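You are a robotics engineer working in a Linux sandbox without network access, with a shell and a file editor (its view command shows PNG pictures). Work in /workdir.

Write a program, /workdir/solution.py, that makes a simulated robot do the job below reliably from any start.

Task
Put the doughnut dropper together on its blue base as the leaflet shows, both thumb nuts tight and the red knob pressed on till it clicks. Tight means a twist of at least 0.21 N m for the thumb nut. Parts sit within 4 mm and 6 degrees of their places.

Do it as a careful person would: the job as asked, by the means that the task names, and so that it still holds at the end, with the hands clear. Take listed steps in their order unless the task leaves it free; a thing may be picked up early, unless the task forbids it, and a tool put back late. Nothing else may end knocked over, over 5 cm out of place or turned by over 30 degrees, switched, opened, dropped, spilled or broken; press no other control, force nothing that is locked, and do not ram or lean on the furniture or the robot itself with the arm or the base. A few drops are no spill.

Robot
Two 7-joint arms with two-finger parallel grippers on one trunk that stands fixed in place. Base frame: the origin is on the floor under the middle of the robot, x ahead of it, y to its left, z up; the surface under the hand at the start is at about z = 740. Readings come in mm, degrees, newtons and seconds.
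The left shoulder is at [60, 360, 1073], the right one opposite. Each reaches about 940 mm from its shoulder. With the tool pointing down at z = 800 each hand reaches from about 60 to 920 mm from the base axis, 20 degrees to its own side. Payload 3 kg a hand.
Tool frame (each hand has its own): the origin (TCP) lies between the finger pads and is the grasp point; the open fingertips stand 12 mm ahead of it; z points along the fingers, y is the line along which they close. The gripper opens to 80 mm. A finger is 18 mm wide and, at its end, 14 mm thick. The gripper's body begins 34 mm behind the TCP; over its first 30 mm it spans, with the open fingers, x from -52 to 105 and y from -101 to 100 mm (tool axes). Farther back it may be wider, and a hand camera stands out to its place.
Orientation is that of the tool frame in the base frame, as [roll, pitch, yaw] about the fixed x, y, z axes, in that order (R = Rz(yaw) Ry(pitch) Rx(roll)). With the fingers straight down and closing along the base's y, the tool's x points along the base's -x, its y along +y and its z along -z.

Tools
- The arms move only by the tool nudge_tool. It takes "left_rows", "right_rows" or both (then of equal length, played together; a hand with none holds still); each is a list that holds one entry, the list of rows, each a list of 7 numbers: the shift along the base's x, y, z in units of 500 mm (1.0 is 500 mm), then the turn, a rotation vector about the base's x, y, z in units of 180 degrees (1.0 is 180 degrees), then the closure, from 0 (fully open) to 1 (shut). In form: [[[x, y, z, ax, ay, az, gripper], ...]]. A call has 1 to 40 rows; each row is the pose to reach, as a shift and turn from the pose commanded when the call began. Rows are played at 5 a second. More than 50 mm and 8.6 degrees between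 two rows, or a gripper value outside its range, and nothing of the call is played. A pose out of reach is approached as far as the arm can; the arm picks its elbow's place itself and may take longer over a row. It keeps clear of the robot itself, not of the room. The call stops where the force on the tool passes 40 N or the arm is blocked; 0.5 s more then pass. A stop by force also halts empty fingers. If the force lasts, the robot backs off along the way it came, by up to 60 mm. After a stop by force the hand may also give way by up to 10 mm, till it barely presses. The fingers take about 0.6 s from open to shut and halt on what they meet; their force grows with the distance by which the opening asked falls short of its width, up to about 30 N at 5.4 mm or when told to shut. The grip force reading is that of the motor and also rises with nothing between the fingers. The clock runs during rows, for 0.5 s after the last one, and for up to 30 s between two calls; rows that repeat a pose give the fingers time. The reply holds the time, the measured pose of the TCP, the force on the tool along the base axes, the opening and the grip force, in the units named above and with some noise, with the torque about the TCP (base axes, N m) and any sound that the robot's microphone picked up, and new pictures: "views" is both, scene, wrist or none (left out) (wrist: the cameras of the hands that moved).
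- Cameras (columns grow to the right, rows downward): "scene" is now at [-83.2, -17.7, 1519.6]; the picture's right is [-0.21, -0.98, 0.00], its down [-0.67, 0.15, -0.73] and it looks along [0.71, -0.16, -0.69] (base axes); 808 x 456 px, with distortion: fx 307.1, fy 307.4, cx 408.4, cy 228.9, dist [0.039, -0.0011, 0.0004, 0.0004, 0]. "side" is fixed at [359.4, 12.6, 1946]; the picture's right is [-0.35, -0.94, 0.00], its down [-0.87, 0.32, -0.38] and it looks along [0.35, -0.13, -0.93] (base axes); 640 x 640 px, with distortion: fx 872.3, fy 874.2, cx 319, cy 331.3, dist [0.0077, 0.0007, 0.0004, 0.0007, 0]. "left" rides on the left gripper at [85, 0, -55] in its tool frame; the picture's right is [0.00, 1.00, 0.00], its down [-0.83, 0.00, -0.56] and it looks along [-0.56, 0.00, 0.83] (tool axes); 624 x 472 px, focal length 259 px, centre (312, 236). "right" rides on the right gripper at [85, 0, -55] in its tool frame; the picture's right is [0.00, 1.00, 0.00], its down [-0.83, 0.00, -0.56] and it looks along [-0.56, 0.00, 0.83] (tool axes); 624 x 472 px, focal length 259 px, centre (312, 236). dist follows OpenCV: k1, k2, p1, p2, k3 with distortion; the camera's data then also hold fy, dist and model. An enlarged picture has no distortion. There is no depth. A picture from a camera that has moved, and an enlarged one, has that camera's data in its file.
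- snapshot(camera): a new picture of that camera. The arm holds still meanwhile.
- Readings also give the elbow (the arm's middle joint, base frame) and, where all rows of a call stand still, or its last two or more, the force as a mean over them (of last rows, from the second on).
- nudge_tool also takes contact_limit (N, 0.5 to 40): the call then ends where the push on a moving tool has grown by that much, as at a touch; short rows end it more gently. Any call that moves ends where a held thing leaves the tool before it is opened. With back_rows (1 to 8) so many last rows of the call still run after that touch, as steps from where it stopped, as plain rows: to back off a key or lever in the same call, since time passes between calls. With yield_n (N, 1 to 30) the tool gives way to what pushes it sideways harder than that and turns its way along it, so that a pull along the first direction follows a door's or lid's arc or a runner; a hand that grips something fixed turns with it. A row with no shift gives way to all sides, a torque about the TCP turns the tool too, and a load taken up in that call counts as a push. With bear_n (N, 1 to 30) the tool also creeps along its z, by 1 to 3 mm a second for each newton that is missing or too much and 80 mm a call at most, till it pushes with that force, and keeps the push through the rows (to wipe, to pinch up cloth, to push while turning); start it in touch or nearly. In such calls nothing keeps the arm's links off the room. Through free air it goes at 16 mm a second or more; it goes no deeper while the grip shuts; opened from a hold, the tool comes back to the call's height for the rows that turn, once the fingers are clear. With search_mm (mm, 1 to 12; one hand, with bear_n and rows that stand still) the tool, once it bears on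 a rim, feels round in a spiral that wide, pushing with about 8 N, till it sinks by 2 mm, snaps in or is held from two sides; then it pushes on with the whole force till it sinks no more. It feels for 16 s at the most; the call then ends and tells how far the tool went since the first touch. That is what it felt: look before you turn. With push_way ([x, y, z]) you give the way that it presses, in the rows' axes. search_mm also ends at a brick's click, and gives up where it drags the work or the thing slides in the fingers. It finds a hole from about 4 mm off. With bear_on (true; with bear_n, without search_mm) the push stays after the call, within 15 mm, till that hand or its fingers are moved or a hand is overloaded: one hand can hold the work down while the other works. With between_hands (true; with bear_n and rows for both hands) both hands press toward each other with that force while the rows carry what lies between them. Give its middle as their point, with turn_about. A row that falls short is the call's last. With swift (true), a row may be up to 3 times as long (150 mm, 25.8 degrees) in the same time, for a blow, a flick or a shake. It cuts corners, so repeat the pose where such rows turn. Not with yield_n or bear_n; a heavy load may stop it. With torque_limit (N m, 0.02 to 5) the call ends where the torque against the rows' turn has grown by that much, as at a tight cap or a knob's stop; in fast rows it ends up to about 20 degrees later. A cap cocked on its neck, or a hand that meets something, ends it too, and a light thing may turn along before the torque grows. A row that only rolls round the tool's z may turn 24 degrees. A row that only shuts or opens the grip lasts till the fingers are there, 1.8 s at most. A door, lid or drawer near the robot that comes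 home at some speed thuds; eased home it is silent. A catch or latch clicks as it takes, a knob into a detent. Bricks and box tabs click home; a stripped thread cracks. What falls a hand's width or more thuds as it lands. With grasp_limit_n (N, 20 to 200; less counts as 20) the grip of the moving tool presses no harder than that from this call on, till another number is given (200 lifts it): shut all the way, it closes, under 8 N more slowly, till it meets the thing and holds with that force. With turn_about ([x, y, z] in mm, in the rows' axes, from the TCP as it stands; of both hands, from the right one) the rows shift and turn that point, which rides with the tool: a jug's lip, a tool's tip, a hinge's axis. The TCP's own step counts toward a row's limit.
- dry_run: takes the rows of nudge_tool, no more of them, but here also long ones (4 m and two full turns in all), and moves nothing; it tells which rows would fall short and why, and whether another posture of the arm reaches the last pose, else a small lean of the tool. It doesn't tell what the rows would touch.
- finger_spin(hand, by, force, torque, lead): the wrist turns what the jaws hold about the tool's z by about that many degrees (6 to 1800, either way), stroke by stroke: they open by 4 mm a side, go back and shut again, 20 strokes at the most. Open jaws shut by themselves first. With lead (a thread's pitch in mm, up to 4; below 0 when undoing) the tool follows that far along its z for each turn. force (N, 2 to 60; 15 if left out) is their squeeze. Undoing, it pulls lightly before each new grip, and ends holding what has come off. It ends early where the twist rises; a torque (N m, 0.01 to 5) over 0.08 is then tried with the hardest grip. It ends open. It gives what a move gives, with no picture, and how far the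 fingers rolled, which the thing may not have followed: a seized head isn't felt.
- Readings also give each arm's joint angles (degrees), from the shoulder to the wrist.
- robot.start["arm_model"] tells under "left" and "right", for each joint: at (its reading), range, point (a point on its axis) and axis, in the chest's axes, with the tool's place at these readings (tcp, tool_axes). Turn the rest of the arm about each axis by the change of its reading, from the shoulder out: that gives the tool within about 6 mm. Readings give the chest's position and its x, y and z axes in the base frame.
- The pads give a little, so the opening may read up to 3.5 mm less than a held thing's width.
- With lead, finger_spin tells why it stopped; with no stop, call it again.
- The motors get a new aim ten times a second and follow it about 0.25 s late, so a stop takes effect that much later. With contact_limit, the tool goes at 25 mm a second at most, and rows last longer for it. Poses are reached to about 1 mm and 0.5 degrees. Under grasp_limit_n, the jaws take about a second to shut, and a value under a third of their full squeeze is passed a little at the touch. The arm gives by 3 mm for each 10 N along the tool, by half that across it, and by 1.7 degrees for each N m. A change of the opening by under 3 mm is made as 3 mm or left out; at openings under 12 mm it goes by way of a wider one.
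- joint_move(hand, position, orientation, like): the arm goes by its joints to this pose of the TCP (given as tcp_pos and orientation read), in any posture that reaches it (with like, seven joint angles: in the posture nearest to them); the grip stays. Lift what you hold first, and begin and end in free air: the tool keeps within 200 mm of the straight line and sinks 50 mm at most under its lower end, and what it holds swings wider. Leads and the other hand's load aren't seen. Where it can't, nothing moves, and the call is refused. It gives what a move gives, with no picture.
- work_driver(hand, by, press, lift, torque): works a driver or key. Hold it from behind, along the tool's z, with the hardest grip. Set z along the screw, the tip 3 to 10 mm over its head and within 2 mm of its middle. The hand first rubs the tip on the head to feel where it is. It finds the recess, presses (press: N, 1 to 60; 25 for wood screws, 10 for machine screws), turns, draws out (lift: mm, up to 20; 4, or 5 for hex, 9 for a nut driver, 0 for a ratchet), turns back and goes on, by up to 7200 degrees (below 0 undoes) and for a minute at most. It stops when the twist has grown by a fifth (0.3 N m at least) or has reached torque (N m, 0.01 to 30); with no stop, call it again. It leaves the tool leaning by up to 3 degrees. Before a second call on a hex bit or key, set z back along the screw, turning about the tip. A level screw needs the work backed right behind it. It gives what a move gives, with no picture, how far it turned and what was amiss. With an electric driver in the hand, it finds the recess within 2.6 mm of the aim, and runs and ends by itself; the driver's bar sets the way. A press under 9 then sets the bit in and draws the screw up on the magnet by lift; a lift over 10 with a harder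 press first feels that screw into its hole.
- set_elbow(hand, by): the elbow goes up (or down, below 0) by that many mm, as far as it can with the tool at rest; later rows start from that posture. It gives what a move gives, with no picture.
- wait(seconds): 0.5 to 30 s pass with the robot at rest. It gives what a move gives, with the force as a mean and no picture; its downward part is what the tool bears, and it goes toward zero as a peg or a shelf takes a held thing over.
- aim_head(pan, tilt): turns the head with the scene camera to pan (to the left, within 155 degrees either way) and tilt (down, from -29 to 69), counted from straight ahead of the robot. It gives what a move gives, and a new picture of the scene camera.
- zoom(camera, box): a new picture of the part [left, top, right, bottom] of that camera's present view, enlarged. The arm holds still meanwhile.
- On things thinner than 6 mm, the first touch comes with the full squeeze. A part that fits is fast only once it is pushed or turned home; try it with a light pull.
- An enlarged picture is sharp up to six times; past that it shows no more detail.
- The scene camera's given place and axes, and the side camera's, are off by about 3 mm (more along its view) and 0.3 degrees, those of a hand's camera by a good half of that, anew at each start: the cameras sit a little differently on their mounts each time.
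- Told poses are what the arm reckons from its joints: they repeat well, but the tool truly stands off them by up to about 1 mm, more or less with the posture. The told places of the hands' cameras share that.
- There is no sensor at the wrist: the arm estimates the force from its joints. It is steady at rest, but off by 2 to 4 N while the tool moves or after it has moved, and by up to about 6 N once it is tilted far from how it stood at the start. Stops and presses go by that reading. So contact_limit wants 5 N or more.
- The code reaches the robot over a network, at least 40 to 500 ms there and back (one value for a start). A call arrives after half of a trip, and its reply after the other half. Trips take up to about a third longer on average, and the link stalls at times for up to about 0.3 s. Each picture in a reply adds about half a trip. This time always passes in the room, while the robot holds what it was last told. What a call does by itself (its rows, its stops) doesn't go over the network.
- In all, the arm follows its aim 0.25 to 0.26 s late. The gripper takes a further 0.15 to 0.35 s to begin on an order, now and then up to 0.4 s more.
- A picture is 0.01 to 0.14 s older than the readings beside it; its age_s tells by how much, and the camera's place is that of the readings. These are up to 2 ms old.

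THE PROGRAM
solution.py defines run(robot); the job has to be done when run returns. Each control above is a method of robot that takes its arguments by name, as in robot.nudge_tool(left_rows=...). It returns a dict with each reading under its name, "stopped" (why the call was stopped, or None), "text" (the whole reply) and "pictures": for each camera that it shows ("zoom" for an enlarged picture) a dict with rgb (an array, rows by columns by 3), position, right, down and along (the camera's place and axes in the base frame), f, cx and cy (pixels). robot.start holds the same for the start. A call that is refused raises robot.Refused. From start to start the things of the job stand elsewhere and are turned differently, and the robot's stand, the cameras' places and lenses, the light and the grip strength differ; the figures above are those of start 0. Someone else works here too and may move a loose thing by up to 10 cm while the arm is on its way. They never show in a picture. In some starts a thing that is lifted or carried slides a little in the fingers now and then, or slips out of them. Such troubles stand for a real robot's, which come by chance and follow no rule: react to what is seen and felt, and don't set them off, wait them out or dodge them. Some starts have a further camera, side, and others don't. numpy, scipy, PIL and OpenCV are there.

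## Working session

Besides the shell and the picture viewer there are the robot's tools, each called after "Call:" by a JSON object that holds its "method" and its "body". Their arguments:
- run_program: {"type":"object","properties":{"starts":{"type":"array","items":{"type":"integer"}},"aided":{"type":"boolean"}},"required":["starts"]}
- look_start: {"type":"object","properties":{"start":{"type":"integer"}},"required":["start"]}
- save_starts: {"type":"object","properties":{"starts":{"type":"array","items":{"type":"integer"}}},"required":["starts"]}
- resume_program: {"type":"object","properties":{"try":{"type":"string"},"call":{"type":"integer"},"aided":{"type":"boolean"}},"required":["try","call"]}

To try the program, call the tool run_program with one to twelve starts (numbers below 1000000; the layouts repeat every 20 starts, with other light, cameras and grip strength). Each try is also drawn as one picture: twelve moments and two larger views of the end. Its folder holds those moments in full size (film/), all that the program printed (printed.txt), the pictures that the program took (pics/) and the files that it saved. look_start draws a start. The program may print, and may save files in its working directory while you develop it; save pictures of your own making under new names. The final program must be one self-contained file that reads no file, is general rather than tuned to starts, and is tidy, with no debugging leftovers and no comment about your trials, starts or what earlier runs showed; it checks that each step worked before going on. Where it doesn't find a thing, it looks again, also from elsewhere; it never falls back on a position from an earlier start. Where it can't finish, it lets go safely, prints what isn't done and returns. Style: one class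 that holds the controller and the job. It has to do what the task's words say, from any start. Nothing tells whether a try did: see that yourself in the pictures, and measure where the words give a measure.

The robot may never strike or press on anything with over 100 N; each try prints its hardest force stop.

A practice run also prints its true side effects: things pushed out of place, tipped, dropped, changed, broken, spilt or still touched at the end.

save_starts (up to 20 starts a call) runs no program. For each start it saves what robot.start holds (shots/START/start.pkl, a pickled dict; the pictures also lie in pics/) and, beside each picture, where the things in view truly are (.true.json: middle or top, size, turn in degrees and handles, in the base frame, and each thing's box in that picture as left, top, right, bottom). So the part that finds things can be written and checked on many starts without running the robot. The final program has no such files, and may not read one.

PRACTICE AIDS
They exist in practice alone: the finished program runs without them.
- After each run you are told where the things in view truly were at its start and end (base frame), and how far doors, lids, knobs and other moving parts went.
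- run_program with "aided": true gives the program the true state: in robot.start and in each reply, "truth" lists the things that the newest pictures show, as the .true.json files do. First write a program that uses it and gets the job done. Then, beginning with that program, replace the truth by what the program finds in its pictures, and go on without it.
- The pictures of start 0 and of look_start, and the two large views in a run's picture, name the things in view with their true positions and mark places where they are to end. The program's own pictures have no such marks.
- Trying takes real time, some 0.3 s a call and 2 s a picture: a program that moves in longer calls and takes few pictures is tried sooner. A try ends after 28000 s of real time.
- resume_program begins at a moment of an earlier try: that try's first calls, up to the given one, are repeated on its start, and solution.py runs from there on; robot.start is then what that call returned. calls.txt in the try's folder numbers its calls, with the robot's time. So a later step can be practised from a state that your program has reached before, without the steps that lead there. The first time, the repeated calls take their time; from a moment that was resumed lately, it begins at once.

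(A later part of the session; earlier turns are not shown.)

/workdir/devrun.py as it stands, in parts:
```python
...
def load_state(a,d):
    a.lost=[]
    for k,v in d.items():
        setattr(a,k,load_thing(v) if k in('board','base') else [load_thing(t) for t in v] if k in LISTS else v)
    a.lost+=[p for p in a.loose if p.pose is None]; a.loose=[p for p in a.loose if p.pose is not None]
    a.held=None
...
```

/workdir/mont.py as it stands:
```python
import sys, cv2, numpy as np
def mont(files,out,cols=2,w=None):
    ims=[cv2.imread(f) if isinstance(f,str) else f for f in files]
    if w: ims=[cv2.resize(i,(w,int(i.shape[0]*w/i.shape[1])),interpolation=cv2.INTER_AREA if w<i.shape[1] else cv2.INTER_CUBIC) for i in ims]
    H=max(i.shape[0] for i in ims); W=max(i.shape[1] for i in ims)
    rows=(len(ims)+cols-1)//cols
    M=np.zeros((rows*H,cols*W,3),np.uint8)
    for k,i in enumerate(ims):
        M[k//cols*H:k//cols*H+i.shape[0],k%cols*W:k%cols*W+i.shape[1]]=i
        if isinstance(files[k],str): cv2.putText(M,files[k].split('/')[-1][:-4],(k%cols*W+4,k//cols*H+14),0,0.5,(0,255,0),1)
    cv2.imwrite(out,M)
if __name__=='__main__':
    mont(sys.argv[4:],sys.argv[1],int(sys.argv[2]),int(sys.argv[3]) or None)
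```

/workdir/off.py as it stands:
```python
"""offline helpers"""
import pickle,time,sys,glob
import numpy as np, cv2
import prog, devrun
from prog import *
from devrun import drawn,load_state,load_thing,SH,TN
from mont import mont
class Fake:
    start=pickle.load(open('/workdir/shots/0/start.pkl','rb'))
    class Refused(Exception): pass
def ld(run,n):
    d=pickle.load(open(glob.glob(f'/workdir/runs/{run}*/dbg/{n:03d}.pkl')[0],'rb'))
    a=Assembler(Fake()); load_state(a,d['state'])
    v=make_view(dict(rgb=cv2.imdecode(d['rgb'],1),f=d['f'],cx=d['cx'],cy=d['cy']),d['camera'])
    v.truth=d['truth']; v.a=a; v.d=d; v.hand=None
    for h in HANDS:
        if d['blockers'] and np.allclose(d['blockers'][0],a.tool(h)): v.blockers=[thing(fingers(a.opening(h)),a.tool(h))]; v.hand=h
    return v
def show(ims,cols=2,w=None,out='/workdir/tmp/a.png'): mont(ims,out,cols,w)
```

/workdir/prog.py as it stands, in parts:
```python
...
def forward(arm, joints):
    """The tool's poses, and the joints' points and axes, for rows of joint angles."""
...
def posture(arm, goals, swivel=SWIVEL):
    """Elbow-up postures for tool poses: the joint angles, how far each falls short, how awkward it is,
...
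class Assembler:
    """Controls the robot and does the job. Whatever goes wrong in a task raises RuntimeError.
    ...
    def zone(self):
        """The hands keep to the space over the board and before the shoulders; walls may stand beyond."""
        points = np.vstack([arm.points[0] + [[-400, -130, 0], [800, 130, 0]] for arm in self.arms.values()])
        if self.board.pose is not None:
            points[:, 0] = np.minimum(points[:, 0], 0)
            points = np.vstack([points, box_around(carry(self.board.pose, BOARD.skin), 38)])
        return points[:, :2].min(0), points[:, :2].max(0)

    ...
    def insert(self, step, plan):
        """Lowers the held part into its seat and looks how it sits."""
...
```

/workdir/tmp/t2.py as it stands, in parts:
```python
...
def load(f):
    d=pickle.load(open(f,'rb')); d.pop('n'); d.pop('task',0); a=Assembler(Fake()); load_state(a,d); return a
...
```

```bash
cd /workdir; cat > tmp/t8.py <<'E'
import sys; sys.path.insert(0,'/workdir')
from off import *
np.set_printoptions(precision=0,suppress=True,linewidth=200)
import glob
f=sorted(glob.glob('runs/046_start132/dbg/state*.st'))[3]
d=pickle.load(open(f,'rb')); d.pop('n'); d.pop('task'); a=Assembler(Fake()); load_state(a,d)
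print(a.zone())
for q in ([8,35,15,104,-7,54,-76],[-27,36,37,117,60,31,-126]):
    T,P,A=forward(a.arms['right'],np.array([q],float)); print(T[0,:3,3],T[0,:3,2]*100); print(P[0]); print(A[0]*100)
    p=posture(a.arms['right'],T); print('planned',p.joints,p.line[0][[0,2,3,6,-1]])
E
python tmp/t8.py; ls runs/046_start132/film
```

```text
(array([-340., -524.]), array([1029.,  490.]))
[ 621. -129.  838.] [-21.  -3. -98.]
[[  60. -360. 1073.]
 [  60. -360. 1073.]
 [ 240. -335. 1332.]
 [ 301. -304. 1286.]
 [ 587. -162. 1058.]
 [ 587. -162. 1058.]
 [ 642. -126.  936.]]
[[  0.   0. 100.]
 [-14.  99.   0.]
 [ 57.   8.  82.]
 [-34.  93.  15.]
 [ 59.  34. -74.]
 [-43.  90.   7.]
 [-21.  -3. -98.]]
planned [[ 35.  35. -15. 104.  14.  55. -89.]] [[ 651. -125.  975.]
 [ 667. -123. 1053.]
 [ 581. -142. 1059.]
 [ 449. -182. 1156.]
 [ 274. -235. 1286.]]
[ 665. -203.  857.] [ 19.  74. -65.]
[[  60. -360. 1073.]
 [  60. -360. 1073.]
 [ 226. -444. 1329.]
 [ 296. -424. 1290.]
 [ 565. -305. 1030.]
 [ 565. -305. 1030.]
 [ 646. -276.  921.]]
[[  0.   0. 100.]
 [ 45.  89.   0.]
 [ 52. -27.  81.]
 [ -7.  93.  35.]
 [ 52.  34. -79.]
 [ 70.  36.  62.]
 [ 19.  74. -65.]]
planned [[  20.   31.  -15.  115.   84.   52. -134.]] [[ 638. -306.  947.]
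 [ 623. -365.  999.]
 [ 574. -301. 1037.]
 [ 450. -301. 1151.]
 [ 285. -301. 1303.]]
00_0s.png
01_47s.png
02_77s.png
03_113s.png
04_188s.png
05_239s.png
06_370s.png
07_481s.png
08_669s.png
09_917s.png
10_1020s.png
11_1188s.png
```

```bash
cd /workdir; wc -l src/*.py prog.py
```

```text
   207 src/a_geometry.py
   159 src/b_kit.py
   276 src/c_vision.py
   106 src/d_arm.py
  1034 src/e_job.py
  1782 prog.py
  3564 total
```

```bash
cd /workdir; cat src/d_arm.py
```

```text
# ------------------------------------------------------------------------------------------ arm

SWIVEL = -15   # the third joint's angle at work, which keeps the elbow in and off walls beside the robot


def arm_model(start, hand):
    """An arm's joints in the room's frame."""
    told = start["arm_model"][hand]
    chest = shift(*start["chest position"])
    chest[:3, :3] = np.transpose(start["chest axes"])
    tool = shift(*told["tcp"])
    tool[:3, :3] = Rotation.from_matrix(np.transpose(told["tool_axes"])).as_matrix()
    axes = np.array(told["axis"]) @ chest[:3, :3].T
    return Record(at=np.array(told["at"]), limits=np.array(told["range"]), points=carry(chest, told["point"]),
                  axes=axes / length(axes)[:, None], tool=chest @ tool)


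def forward(arm, joints):
    """The tool's poses, and the joints' points and axes, for rows of joint angles."""
    frames = np.tile(np.eye(4), (len(joints), 1, 1))
    points, axes = [], []
    for point, axis, angles in zip(arm.points, arm.axes, np.radians(joints - arm.at).T[..., None, None]):
        points.append(carry(frames, point))
        axes.append(frames[:, :3, :3] @ axis)
        hinge = np.zeros((4, 4))
        hinge[:3] = np.cross(axis, np.vstack([np.eye(3), -point])).T
        frames = frames @ (np.eye(4) + np.sin(angles) * hinge + (1 - np.cos(angles)) * (hinge @ hinge))
    return frames @ arm.tool, np.stack(points, 1), np.stack(axes, 1)


def posture(arm, goals, swivel=SWIVEL):
    """Elbow-up postures for tool poses: the joint angles, how far each falls short, how awkward it is,
    and points along the middle of the arm."""
    low, high = arm.limits[:, 0] + 14.0, arm.limits[:, 1] - 14.0
    low[2:6], high[2], high[4] = (swivel, 42, -115, 15), swivel, 115
    reach = goals[:, :3, 3] - arm.points[0]
    bearing = np.degrees(np.arctan2(reach[:, 1], reach[:, 0]))
    joints = np.tile([0, 30, 0, 90, 0, 60, 0.0], (len(goals), 1))
    joints[:, 0] = bearing
    joints[:, 6] = bearing - np.degrees(np.arctan2(goals[:, 1, 1], goals[:, 0, 1])) + 90
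    joints[:, [0, 6]] *= np.sign(arm.axes[0, 2])
    middle = (low[6] + high[6]) / 2
    step = np.zeros_like(joints)
    for _ in range(25):
        joints = joints + np.degrees(step * np.minimum(1, 0.4 / (abs(step).max(1, keepdims=True) + 1e-9)))
        joints[:, 6] = (joints[:, 6] - middle + 180) % 360 + middle - 180
        joints[:, :6] = np.clip(joints[:, :6], low[:6], high[:6])
        tools, points, axes = forward(arm, joints)
        twist = Rotation.from_matrix(goals[:, :3, :3] @ tools[:, :3, :3].transpose(0, 2, 1)).as_rotvec()
        error = np.c_[goals[:, :3, 3] - tools[:, :3, 3], 400 * twist]
        slopes = np.concatenate([np.cross(axes, tools[:, None, :3, 3] - points), 400 * axes], 2)
        urge = (slopes @ error[..., None])[..., 0]
        slopes[:, :6][(((joints <= low) & (urge <= 0)) | ((joints >= high) & (urge >= 0)))[:, :6]] = 0
        step = np.linalg.solve(slopes @ slopes.transpose(0, 2, 1) + 200 * np.eye(7), slopes @ error[..., None])[..., 0]
    spare = np.minimum(joints - low, high - joints)[:, 3:]
    strain = (np.maximum(1 - spare / 25, 0) ** 2).sum(1) + abs(joints[:, 6] - middle / 2) / 600
    strain[spare[:, 3] < 0] = np.inf
    wrist, elbow = points[:, 4], points[:, 3]
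    line = [carry(goals, (0, 0, -back)) for back in (140, 180, 220)] + list(np.linspace(wrist, elbow, 8))
    return Record(joints=joints, short=length(error), strain=strain, line=np.stack(line, 1))


def within_reach(arm, goals):
    """The poses, each drawn toward the shoulder as far as that helps to reach it."""
    short = posture(arm, goals).short
    for _ in range(4):
        if short.max() < 1:
            break
        inward, nearer = (arm.points[0] - goals[:, :3, 3]) * [1, 1, 0], goals.copy()
        nearer[:, :3, 3] += inward * ((1.2 * short + 1) / length(inward))[:, None]
        left = posture(arm, nearer).short
        helps = (short >= 1) & (left < 0.8 * short)
        goals, short = np.where(helps[:, None, None], nearer, goals), np.where(helps, left, short)
    return goals


# ------------------------------------------------------------------------------------ clearance

MAP_CORNER, MAP_SIZE = np.array([200, -800]), np.array([1000, 1600])


def height_map(items, board, table):
    """The highest point over each square millimetre."""
    top = np.full(MAP_SIZE, table, np.float32)
    if board is not None:
        corners = carry(board.pose, box_around(board.shape.skin, 0))[:, :2] - MAP_CORNER
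        cv2.fillConvexPoly(top, cv2.convexHull(corners[:, ::-1].astype(np.int32)), float(board.pose[2, 3]))
    for item in pieces(items):
        points = carry(item.pose, item.shape.skin)
        np.maximum.at(top, map_cells(points), points[:, 2].astype(np.float32))
    return {0: top}


def map_cells(points):
    cells = np.clip(points[..., :2] - MAP_CORNER, 0, MAP_SIZE - 1).astype(int)
    return cells[..., 0], cells[..., 1]


def lift_needed(terrain, points, margin):
    """How far each set of points must rise to be above everything within margin mm of it sideways."""
    if margin not in terrain:
        form = cv2.MORPH_ELLIPSE if margin < 15 else cv2.MORPH_RECT
        terrain[margin] = cv2.dilate(terrain[0], cv2.getStructuringElement(form, (2 * margin + 1,) * 2))
    return (terrain[margin][map_cells(points)] - points[..., 2]).max(-1)
```

```bash
cd /workdir; sed -n 1,380p src/e_job.py
```

```text
# ------------------------------------------------------------------------------------------ job

ATTEMPTS = 8
READY = 590, 90, 0    # high poses of a hand
PARKED = 380, 0, 90
SEEN = 0.45           # support from which a thing counts as seen
HOVER = 35            # height over its entry at which a part is lined up with its seat
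LET_FALL = 20         # greatest height from which a part is let go over a free spot
STAGE_COST = 3        # how awkward it is to put a part down on the way; a tool that leans by 30 degrees counts 1
SEAT_WEIGHT = 1.5     # awkwardness counts so much more at a part's seat
TWISTS = [0.3] * 5 + [0.27] * 2 + [0.25] * 2   # N m asked of the wrist in turn; 0.21 counts as tight
PATCH = model(block((-130, 130), (-130, 130), (3, 4)), gap=20)   # what one look covers in a search


class Assembler:
    """Controls the robot and does the job. Whatever goes wrong in a task raises RuntimeError.

    Each part is either lost, loose at a known pose, held, or a rider of the base."""

    def __init__(self, robot):
        self.robot = robot
        self.readings = dict(robot.start)
        self.cameras = dict(robot.start["pictures"])
        self.arms = {hand: arm_model(robot.start, hand) for hand in HANDS}
        self.mounts = {hand: CAMERA_MOUNT for hand in HANDS}
        self.closure = {hand: 0.0 for hand in HANDS}
        self.head_error = np.zeros(3)
        self.table = TABLE_HEIGHT
        self.board = thing(BOARD, None)
        self.base = thing(BASE, None)
        self.lost = [thing(step.shape, None) for step in LEAFLET]
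        self.loose = []
        self.holders = []
        self.held = None
        self.failed_grips = []
        self.routes = {}
        self.clicked = False

    # ---- the robot

    def call(self, control, **arguments):
        try:
            reply = getattr(self.robot, control)(**arguments)
        except self.robot.Refused as refusal:
            raise RuntimeError(f"{control} was refused: {refusal}") from refusal
        self.readings.update(reply)
        self.clicked |= "snap" in reply["text"] or "click" in reply["text"]
        return reply

    def tool(self, hand):
        pose = shift(*self.readings[hand + "_tcp_pos"])
        pose[:3, :3] = Rotation.from_euler("xyz", self.readings[hand + "_orientation"], degrees=True).as_matrix()
        return pose

    def opening(self, hand):
        return self.readings[hand + "_opening"]

    def holding(self, hand):
        return self.held is not None and self.held.hand == hand

    def elbow_sticks_out(self, hand):
        """Whether the elbow has swung outward, to near the zone's border."""
        return (self.readings[hand + "_joint angles"][2] > -SWIVEL
                and self.overreach(np.array([self.readings[hand + "_elbow"]]), 120).any())

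    def move(self, hand, poses, pace=30, settle=2, **options):
        """Moves the tool through the poses, pace mm to a row. Tells whether a touch ended the move."""
        path = [self.tool(hand)]
        for goal in poses:
            start = path[-1]
            way, vector = goal[:3, 3] - start[:3, 3], turn_between(start, goal)
            count = int(max(length(way) / pace, length(vector) / 8)) + 1
            path += [shift(*way * share) @ turned(start, vector * share, start[:3, 3])
                     for share in np.arange(1, count + 1) / count]
        path += path[-1:] * settle
        size = 10 if length(np.array([turn_between(path[0], pose) for pose in path])).max() > 60 else 40
        for first in range(0, len(path) - 1, size):
            origin = path[first]
            rows = [np.r_[(pose - origin)[:3, 3] / 500, turn_between(origin, pose) / 180, self.closure[hand]].tolist()
                    for pose in path[first + 1:first + 1 + size]]
            stopped = self.call("nudge_tool", **{hand + "_rows": [rows]}, **options)["stopped"]
            if self.holding(hand) and (self.opening(hand) < 1 or "left the tool" in str(stopped)):
                part, self.held = moved(self.held.part, self.tool(hand) @ self.held.pose), None
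                self.lose(part)
                raise RuntimeError("it slipped out of the fingers")
            if stopped and options:
                return True
            if stopped:
                raise RuntimeError(f"the arm was {stopped}")
            if not options and self.elbow_sticks_out(hand):
                self.call("set_elbow", hand=hand, by=100)
        if not options and length((self.tool(hand) - path[-1])[:3, 3]) > 8:
            raise RuntimeError("the arm fell short")
        return False

    def set_fingers(self, hand, opening):
        self.closure[hand] = 1 - min(opening, 80) / 80
        self.move(hand, [])

    def go_exactly(self, hand, goal):
        for _ in range(3):
            self.move(hand, [goal], pace=12)
            if length((self.tool(hand) - goal)[:2, 3]) < 0.35:
                break

    def feel(self, hand, goal, near, limit=7):
        """Goes gently toward the goal, and tells whether it came that near. An earlier touch is tried again."""
        for attempt in range(4):
            before = self.tool(hand)
            touched = self.move(hand, [goal], pace=5, settle=0, contact_limit=limit)
            if not touched or length((self.tool(hand) - goal)[:3, 3]) < near:
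                return True
            if attempt and length((self.tool(hand) - before)[:3, 3]) < 1:
                break
        return False

    def picture(self, camera, points):
        """A view from a camera, enlarged to the part that shows the points."""
        told = self.cameras[camera]
        size = np.array(told["rgb"].shape[1::-1])
        pose = camera_pose(told) if camera == "scene" else self.tool(camera) @ self.mounts[camera]
        whole = Record(camera=pose, f=told["f"], centre=np.array([told["cx"], told["cy"]]))
        pixels = np.clip(project(whole, points), 0, size)
        half = size / 2 * np.clip((np.ptp(pixels, axis=0) / size).max(), 1 / 6, 1)
        middle = np.clip((pixels.min(0) + pixels.max(0)) / 2, half, size - half)
        box = np.round(np.r_[middle - half, middle + half]).astype(int).tolist()
        zoom = self.call("zoom", camera=camera, box=box)["pictures"]["zoom"]
        if camera == "scene":
            return make_view(zoom, shift(*-self.head_error) @ camera_pose(zoom))
        enlarged = np.eye(4)
        enlarged[:3, :3] = camera_pose(zoom)[:3, :3] @ CAMERA_MOUNT[:3, :3].T
        enlarged[:3, 3] = self.tool(camera)[:3, 3]
        blockers = [thing(fingers(self.opening(camera)), self.tool(camera))]
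        if self.holding(camera):
            blockers.append(thing(self.held.part.shape, self.tool(camera) @ self.held.pose))
        return make_view(zoom, enlarged @ self.mounts[camera], blockers)

    def picture_of(self, camera, item, margin):
        points = np.vstack([carry(piece.pose, piece.shape.dots) for piece in pieces([item])])
        return self.picture(camera, (points[::4, None] + margin * np.r_[np.eye(3), -np.eye(3)]).reshape(-1, 3))

    def calibrate(self, hand):
        """Finds how the camera sits on the hand, from where it sees the finger pads, till a new look agrees."""
        self.set_fingers(hand, 80)
        pads = thing(pad_edges(self.opening(hand)), self.tool(hand))
        axes, dots = pads.pose[:3, :3], pads.shape.dots
        boxes = [carry(pads.pose, box_around(dots[dots[:, 1] * side > 0], 8)) for side in (-1, 1)]
        for _ in range(4):
            views = [self.picture(hand, box) for box in boxes]
            for view in views:
                view.blockers = []
            poses = track(pads, views, [], lattice(*[spread(8.4, 0.7)] * 3) @ axes.T, 0.7)
            pose, support = best_fit(pads, poses, views, [], [1.5] * 3 + [0.12] * 3,
                                     reach=1, axes=axes, pivot=views[0].camera[:3, 3])
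            if support > SEEN:
                self.mounts[hand] = np.linalg.inv(pose) @ pads.pose @ self.mounts[hand]
                if length((pose - pads.pose)[:3, 3]) < 1:
                    return
        raise RuntimeError(f"the {hand} camera doesn't show its finger pads clearly")

    # ---- getting about

    def scene(self, *but):
        """The things whose places are known."""
        return [item for item in without([self.base, *self.loose, *self.holders], *but) if item.pose is not None]

    def terrain(self, *but):
        return height_map(self.scene(*but), self.board if self.board.pose is not None else None, self.table)

    def zone(self):
        """The hands keep to the space over the board and before the shoulders; walls may stand beyond."""
        points = np.vstack([arm.points[0] + [[-400, -130, 0], [800, 130, 0]] for arm in self.arms.values()])
        if self.board.pose is not None:
            points[:, 0] = np.minimum(points[:, 0], 0)
            points = np.vstack([points, box_around(carry(self.board.pose, BOARD.skin), 38)])
        return points[:, :2].min(0), points[:, :2].max(0)

    def overreach(self, points, margin=0):
        """The level shifts that bring each set of points into the zone."""
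        low, high = self.zone()
        return (np.maximum(low + margin - points[..., :2].min(-2), 0)
                + np.minimum(high - margin - points[..., :2].max(-2), 0))

    def trespasses(self, hand, lines):
        """Whether the arm, laid along each of the lines, leaves the zone or comes near the other, parked hand."""
        parked = self.high_pose(*without(HANDS, hand), *PARKED)[:2, 3]
        return self.overreach(lines, 55).any(1) | (length(lines[..., :2] - parked).min(1) < 230)

    def bulk(self, hand):
        """Points on all that moves with the tool."""
        widest = max(self.opening(hand), 80 * (1 - self.closure[hand]))
        load = [carry(self.held.pose, self.held.part.shape.dots)] if self.holding(hand) else []
        return np.vstack([BODY.skin, fingers(widest).skin, *load])

    def headroom(self, hand, poses, terrain):
        """How far the tool must rise from each pose to be well clear of everything."""
        return np.maximum(lift_needed(terrain, carry(poses, self.bulk(hand)), 12) + 15, 0)

    def allowed(self, hand, poses):
        """The poses, drawn into the zone and into reach."""
        poses = poses.copy()
        poses[:, :2, 3] += self.overreach(carry(poses, self.bulk(hand)))
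        return within_reach(self.arms[hand], poses)

    def travel(self, hand, goal):
        """Takes the tool to the goal: straight up, over whatever is in the way, and straight down."""
        arm, terrain = self.arms[hand], self.terrain()
        ends = np.array([self.tool(hand), goal])
        joints = posture(arm, ends).joints
        count = int(max(length((ends[1] - ends[0])[:3, 3]) / 28, abs(joints[1] - joints[0]).max() / 7)) + 2
        path = forward(arm, np.linspace(*joints, count))[0]
        path[[0, -1]] = ends
        path[:, :3, 3] = np.linspace(*ends[:, :3, 3], count)
        for _ in range(3):
            heights = path[:, 2, 3] + self.headroom(hand, path, terrain)
            heights[1:-1] = np.max([heights[:-2], heights[1:-1], heights[2:]], 0)
            path[:, 2, 3] = np.minimum(np.maximum.accumulate(heights), np.maximum.accumulate(heights[::-1])[::-1])
            path = self.allowed(hand, path)
        corners = [pose for pose in (path[0],) if pose[2, 3] > ends[0, 2, 3] + 5] * 2
        self.move(hand, [*corners, *path[1:], *[path[-1], goal] * bool(length((path[-1] - goal)[:3, 3]) > 0.1)])

    def travel_over(self, hand, pose, spare=0):
        """Takes the tool as near to a pose as it can come while it is well clear of everything, with mm to spare."""
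        pose = raised(pose, self.headroom(hand, pose, self.terrain()) + spare)
        self.travel(hand, self.allowed(hand, pose[None])[0])

    def high_pose(self, hand, ahead, inward, yaw):
        """A pose high over the table, ahead and inward of the shoulder, with the camera turned outward by yaw."""
        x, y, _ = self.arms[hand].points[0]
        return shift(x + ahead, y - inward * np.sign(y), self.table + 400) @ turn(z=-yaw * np.sign(y)) @ DOWN

    def swing(self, hand, goal, swivel):
        """Goes by the joints to a high pose, since rows would leave the elbow's place to chance."""
        try:
            if not self.is_parked(hand):
                self.travel(hand, self.high_pose(hand, *READY))
        except RuntimeError:
            if lift_needed(self.terrain(), carry(self.tool(hand), self.bulk(hand)), 100) > -60:
                raise
        stopped = self.call("joint_move", hand=hand, position=goal[:3, 3].tolist(),
                            orientation=Rotation.from_matrix(goal[:3, :3]).as_euler("xyz", degrees=True).tolist(),
                            like=posture(self.arms[hand], goal[None], swivel).joints[0].tolist())["stopped"]
        if stopped:
            raise RuntimeError(f"the arm was {stopped}")

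    def is_parked(self, hand):
        return length((self.tool(hand) - self.high_pose(hand, *PARKED))[:3, 3]) < 30

    def park(self, hand):
        """Takes a hand out of the way and out of the head's view of the board."""
        if not self.is_parked(hand):
            self.swing(hand, self.high_pose(hand, *PARKED), 0)

    def use(self, hand):
        """Makes room for a hand to work, and turns its elbow in."""
        self.park(*without(HANDS, hand))
        if self.readings[hand + "_joint angles"][2] > SWIVEL / 3:
            self.swing(hand, self.high_pose(hand, *READY), SWIVEL)

    def stand_over(self, hand, grip, distance=65):
        """Brings the open hand to where its camera has a good view of what it would grip at that tool pose."""
        self.use(hand)
        self.closure[hand] = 0.0
        self.travel_over(hand, grip @ shift(z=-distance))

    def stand_to_see(self, item, hands, distance, earlier=()):
        """Brings one of the hands to a clear view of a thing, unlike the earlier views. Tells which, if any."""
        target, terrain = middle_of(item), self.terrain()
        points = carry(item.pose, item.shape.dots[:60])
        turns = [turn(z=yaw) @ turn(y=lean) @ DOWN for yaw in range(0, 360, 30) for lean in (20, 0, -20)]
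        aim = shift(*-carry(CAMERA_MOUNT, UP * distance))
        poses = np.array([shift(*target) @ pose @ aim for pose in turns])
        best = Record(cost=np.inf, hand=None)
        for hand in hands:
            lifts = self.headroom(hand, poses, terrain)
            trials = raised(poses, lifts)
            arm = posture(self.arms[hand], trials)
            eyes = carry(trials, CAMERA_MOUNT[:3, 3])
            costs = arm.strain + lifts / 100 + tilt(trials @ DOWN) / 100 + 0.3 * (hand != hands[0])
            costs += length(self.overreach(carry(trials, BODY.skin))) + 5 * self.trespasses(hand, arm.line)
            for view in earlier:
                costs += 3 * np.maximum(1 - length(eyes - view.camera[:3, 3]) / (0.8 * distance), 0)
            for index in np.flatnonzero((arm.short < 1) & (costs < 5)):
                cost = costs[index] + 4 * hidden(points, eyes[index], self.scene(item)).mean()
                if cost < best.cost:
                    best = Record(cost=cost, hand=hand, pose=trials[index])
        if best.hand:
            self.use(best.hand)
            self.closure[best.hand] = 0.0
            self.travel(best.hand, best.pose)
        return best.hand

    def views_of(self, item, distance, margin):
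        """Views of a thing from two sides, as far as the hands can get them."""
        views, hands = [], HANDS
        for _ in range(2):
            hand = self.stand_to_see(item, hands, distance, views)
            if hand:
                views.append(self.picture_of(hand, item, margin))
                hands = [hand]
        return views

    # ---- finding things

    def note(self, part, pose):
        part.pose = pose
        self.lost, self.loose = without(self.lost, part), without(self.loose, part) + [part]

    def lose(self, part):
        """Counts a part as lost; it keeps its last pose as a hint."""
        self.lost, self.loose = without(self.lost, part) + [part], without(self.loose, part)

    def adopt(self, step):
        """Makes a rider of the loose part that sits in a seat; tells whether there is one."""
        for part in self.loose:
            if part.shape is step.shape and self.sits(part, step):
                self.loose = without(self.loose, part)
                self.base.riders.append(moved(part, np.linalg.inv(self.base.pose) @ part.pose))
                return True
        return False

    def disown(self):
        """Counts the last rider as a loose part again."""
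        part = self.base.riders.pop()
        self.note(part, self.base.pose @ part.pose)

    def floor(self, places):
        """The places, each at the height of the table, the board or the base's plate under it."""
        places = np.c_[places[:, :2], np.full(len(places), float(self.table))]
        for item, half, top in ((self.board, (160, 360), 0), (self.base, (55, 105), PLATE_TOP)):
            inside = (abs(carry(np.linalg.inv(item.pose), places)[:, :2]) < half).all(1)
            places[inside, 2] = item.pose[2, 3] + top
        return places

    def fallen(self, part, pose):
        """Where a part comes to when it falls straight down from a pose."""
        return shift(z=min(lift_needed(self.terrain(part), carry(pose, part.shape.dots), 1), 0)) @ pose

    def beyond_known(self, view, *but):
        """The view without the edges of the things whose places are known."""
        return explain(view, [self.board, *self.scene(*but)], self.scene(*but))

    def refind(self, item, view, span, rise=1.0):
        """The pose of a thing that has slid by up to span mm, or None if it isn't to be seen there."""
        step, others = max(1.0, 1.5 * pixel_size(view, middle_of(item))), self.scene(item)
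        spin = 0 if item.shape.is_round and tilt(item.pose) < 5 else 6
        shifts = lattice(spread(span, step), spread(span, step), [0])
        poses = track(item, [view], others, shifts, step, spread(spin, 2)[:, None] * UP)
        pose, support = best_fit(item, poses[:2], [view], others, [5, 5, rise, 0, 0, spin], reach=1.5 * step)
        return pose if support > SEEN else None

    def measure(self, item, views, span, step, turns, freedom):
        """The pose of a thing that lies within span mm and one of the turns, or None if the views don't show it.

        Of poses that fit alike, the one that accounts for more edges wins: a nut's hub tells which way up it is."""
        if not views:
            return None
        others = self.scene(item)
        poses = track(item, views, [], lattice(*[spread(span, step)] * 3), step, turns)
        overturned = [pose for pose in poses[6:] if pose[:3, 2] @ poses[0][:3, 2] < -0.9]
        fits = [fit(moved(item, pose), views, others, freedom, reach=1.5 * step) for pose in poses[:6] + overturned[:3]]
        pose = ranked((support ** 2 * sum(len(outline(moved(item, pose), view, count=4000)[0]) for view in views), pose)
                      for pose, support in fits)[0]
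        pose = fit(moved(item, pose), views, others, freedom)[0]
        supports = [fit(moved(item, pose), [view], others, [0.7] * 3 + [0] * 3)[1] for view in views]
        return pose if np.mean(supports) > 1.15 * SEEN and min(supports) > 0.7 * SEEN else None

    def find_base(self):
        """Finds the base from the head, which turns to other sides if it must. Returns the view that shows it."""
        places = lattice(np.arange(350, 1050, 5.0), np.arange(-650, 650, 5.0), [self.table + BOARD_THICKNESS])
        pan, slope = self.readings["head pan, tilt"]
        for aim in (None, (0, 45), (pan - 35, slope), (pan + 35, slope)):
            if aim:
                self.cameras["scene"] = self.call("aim_head", pan=aim[0], tilt=aim[1])["pictures"]["scene"]
            view = self.picture("scene", box_around(places, 0))
            poses = search(self.base, view, places, 5, resting_poses(BASE, [0]))
            pose, support = best_fit(self.base, poses[:4], [view], [], [5, 5, 1, 0, 0, 4], reach=5)
            if support > SEEN:
```

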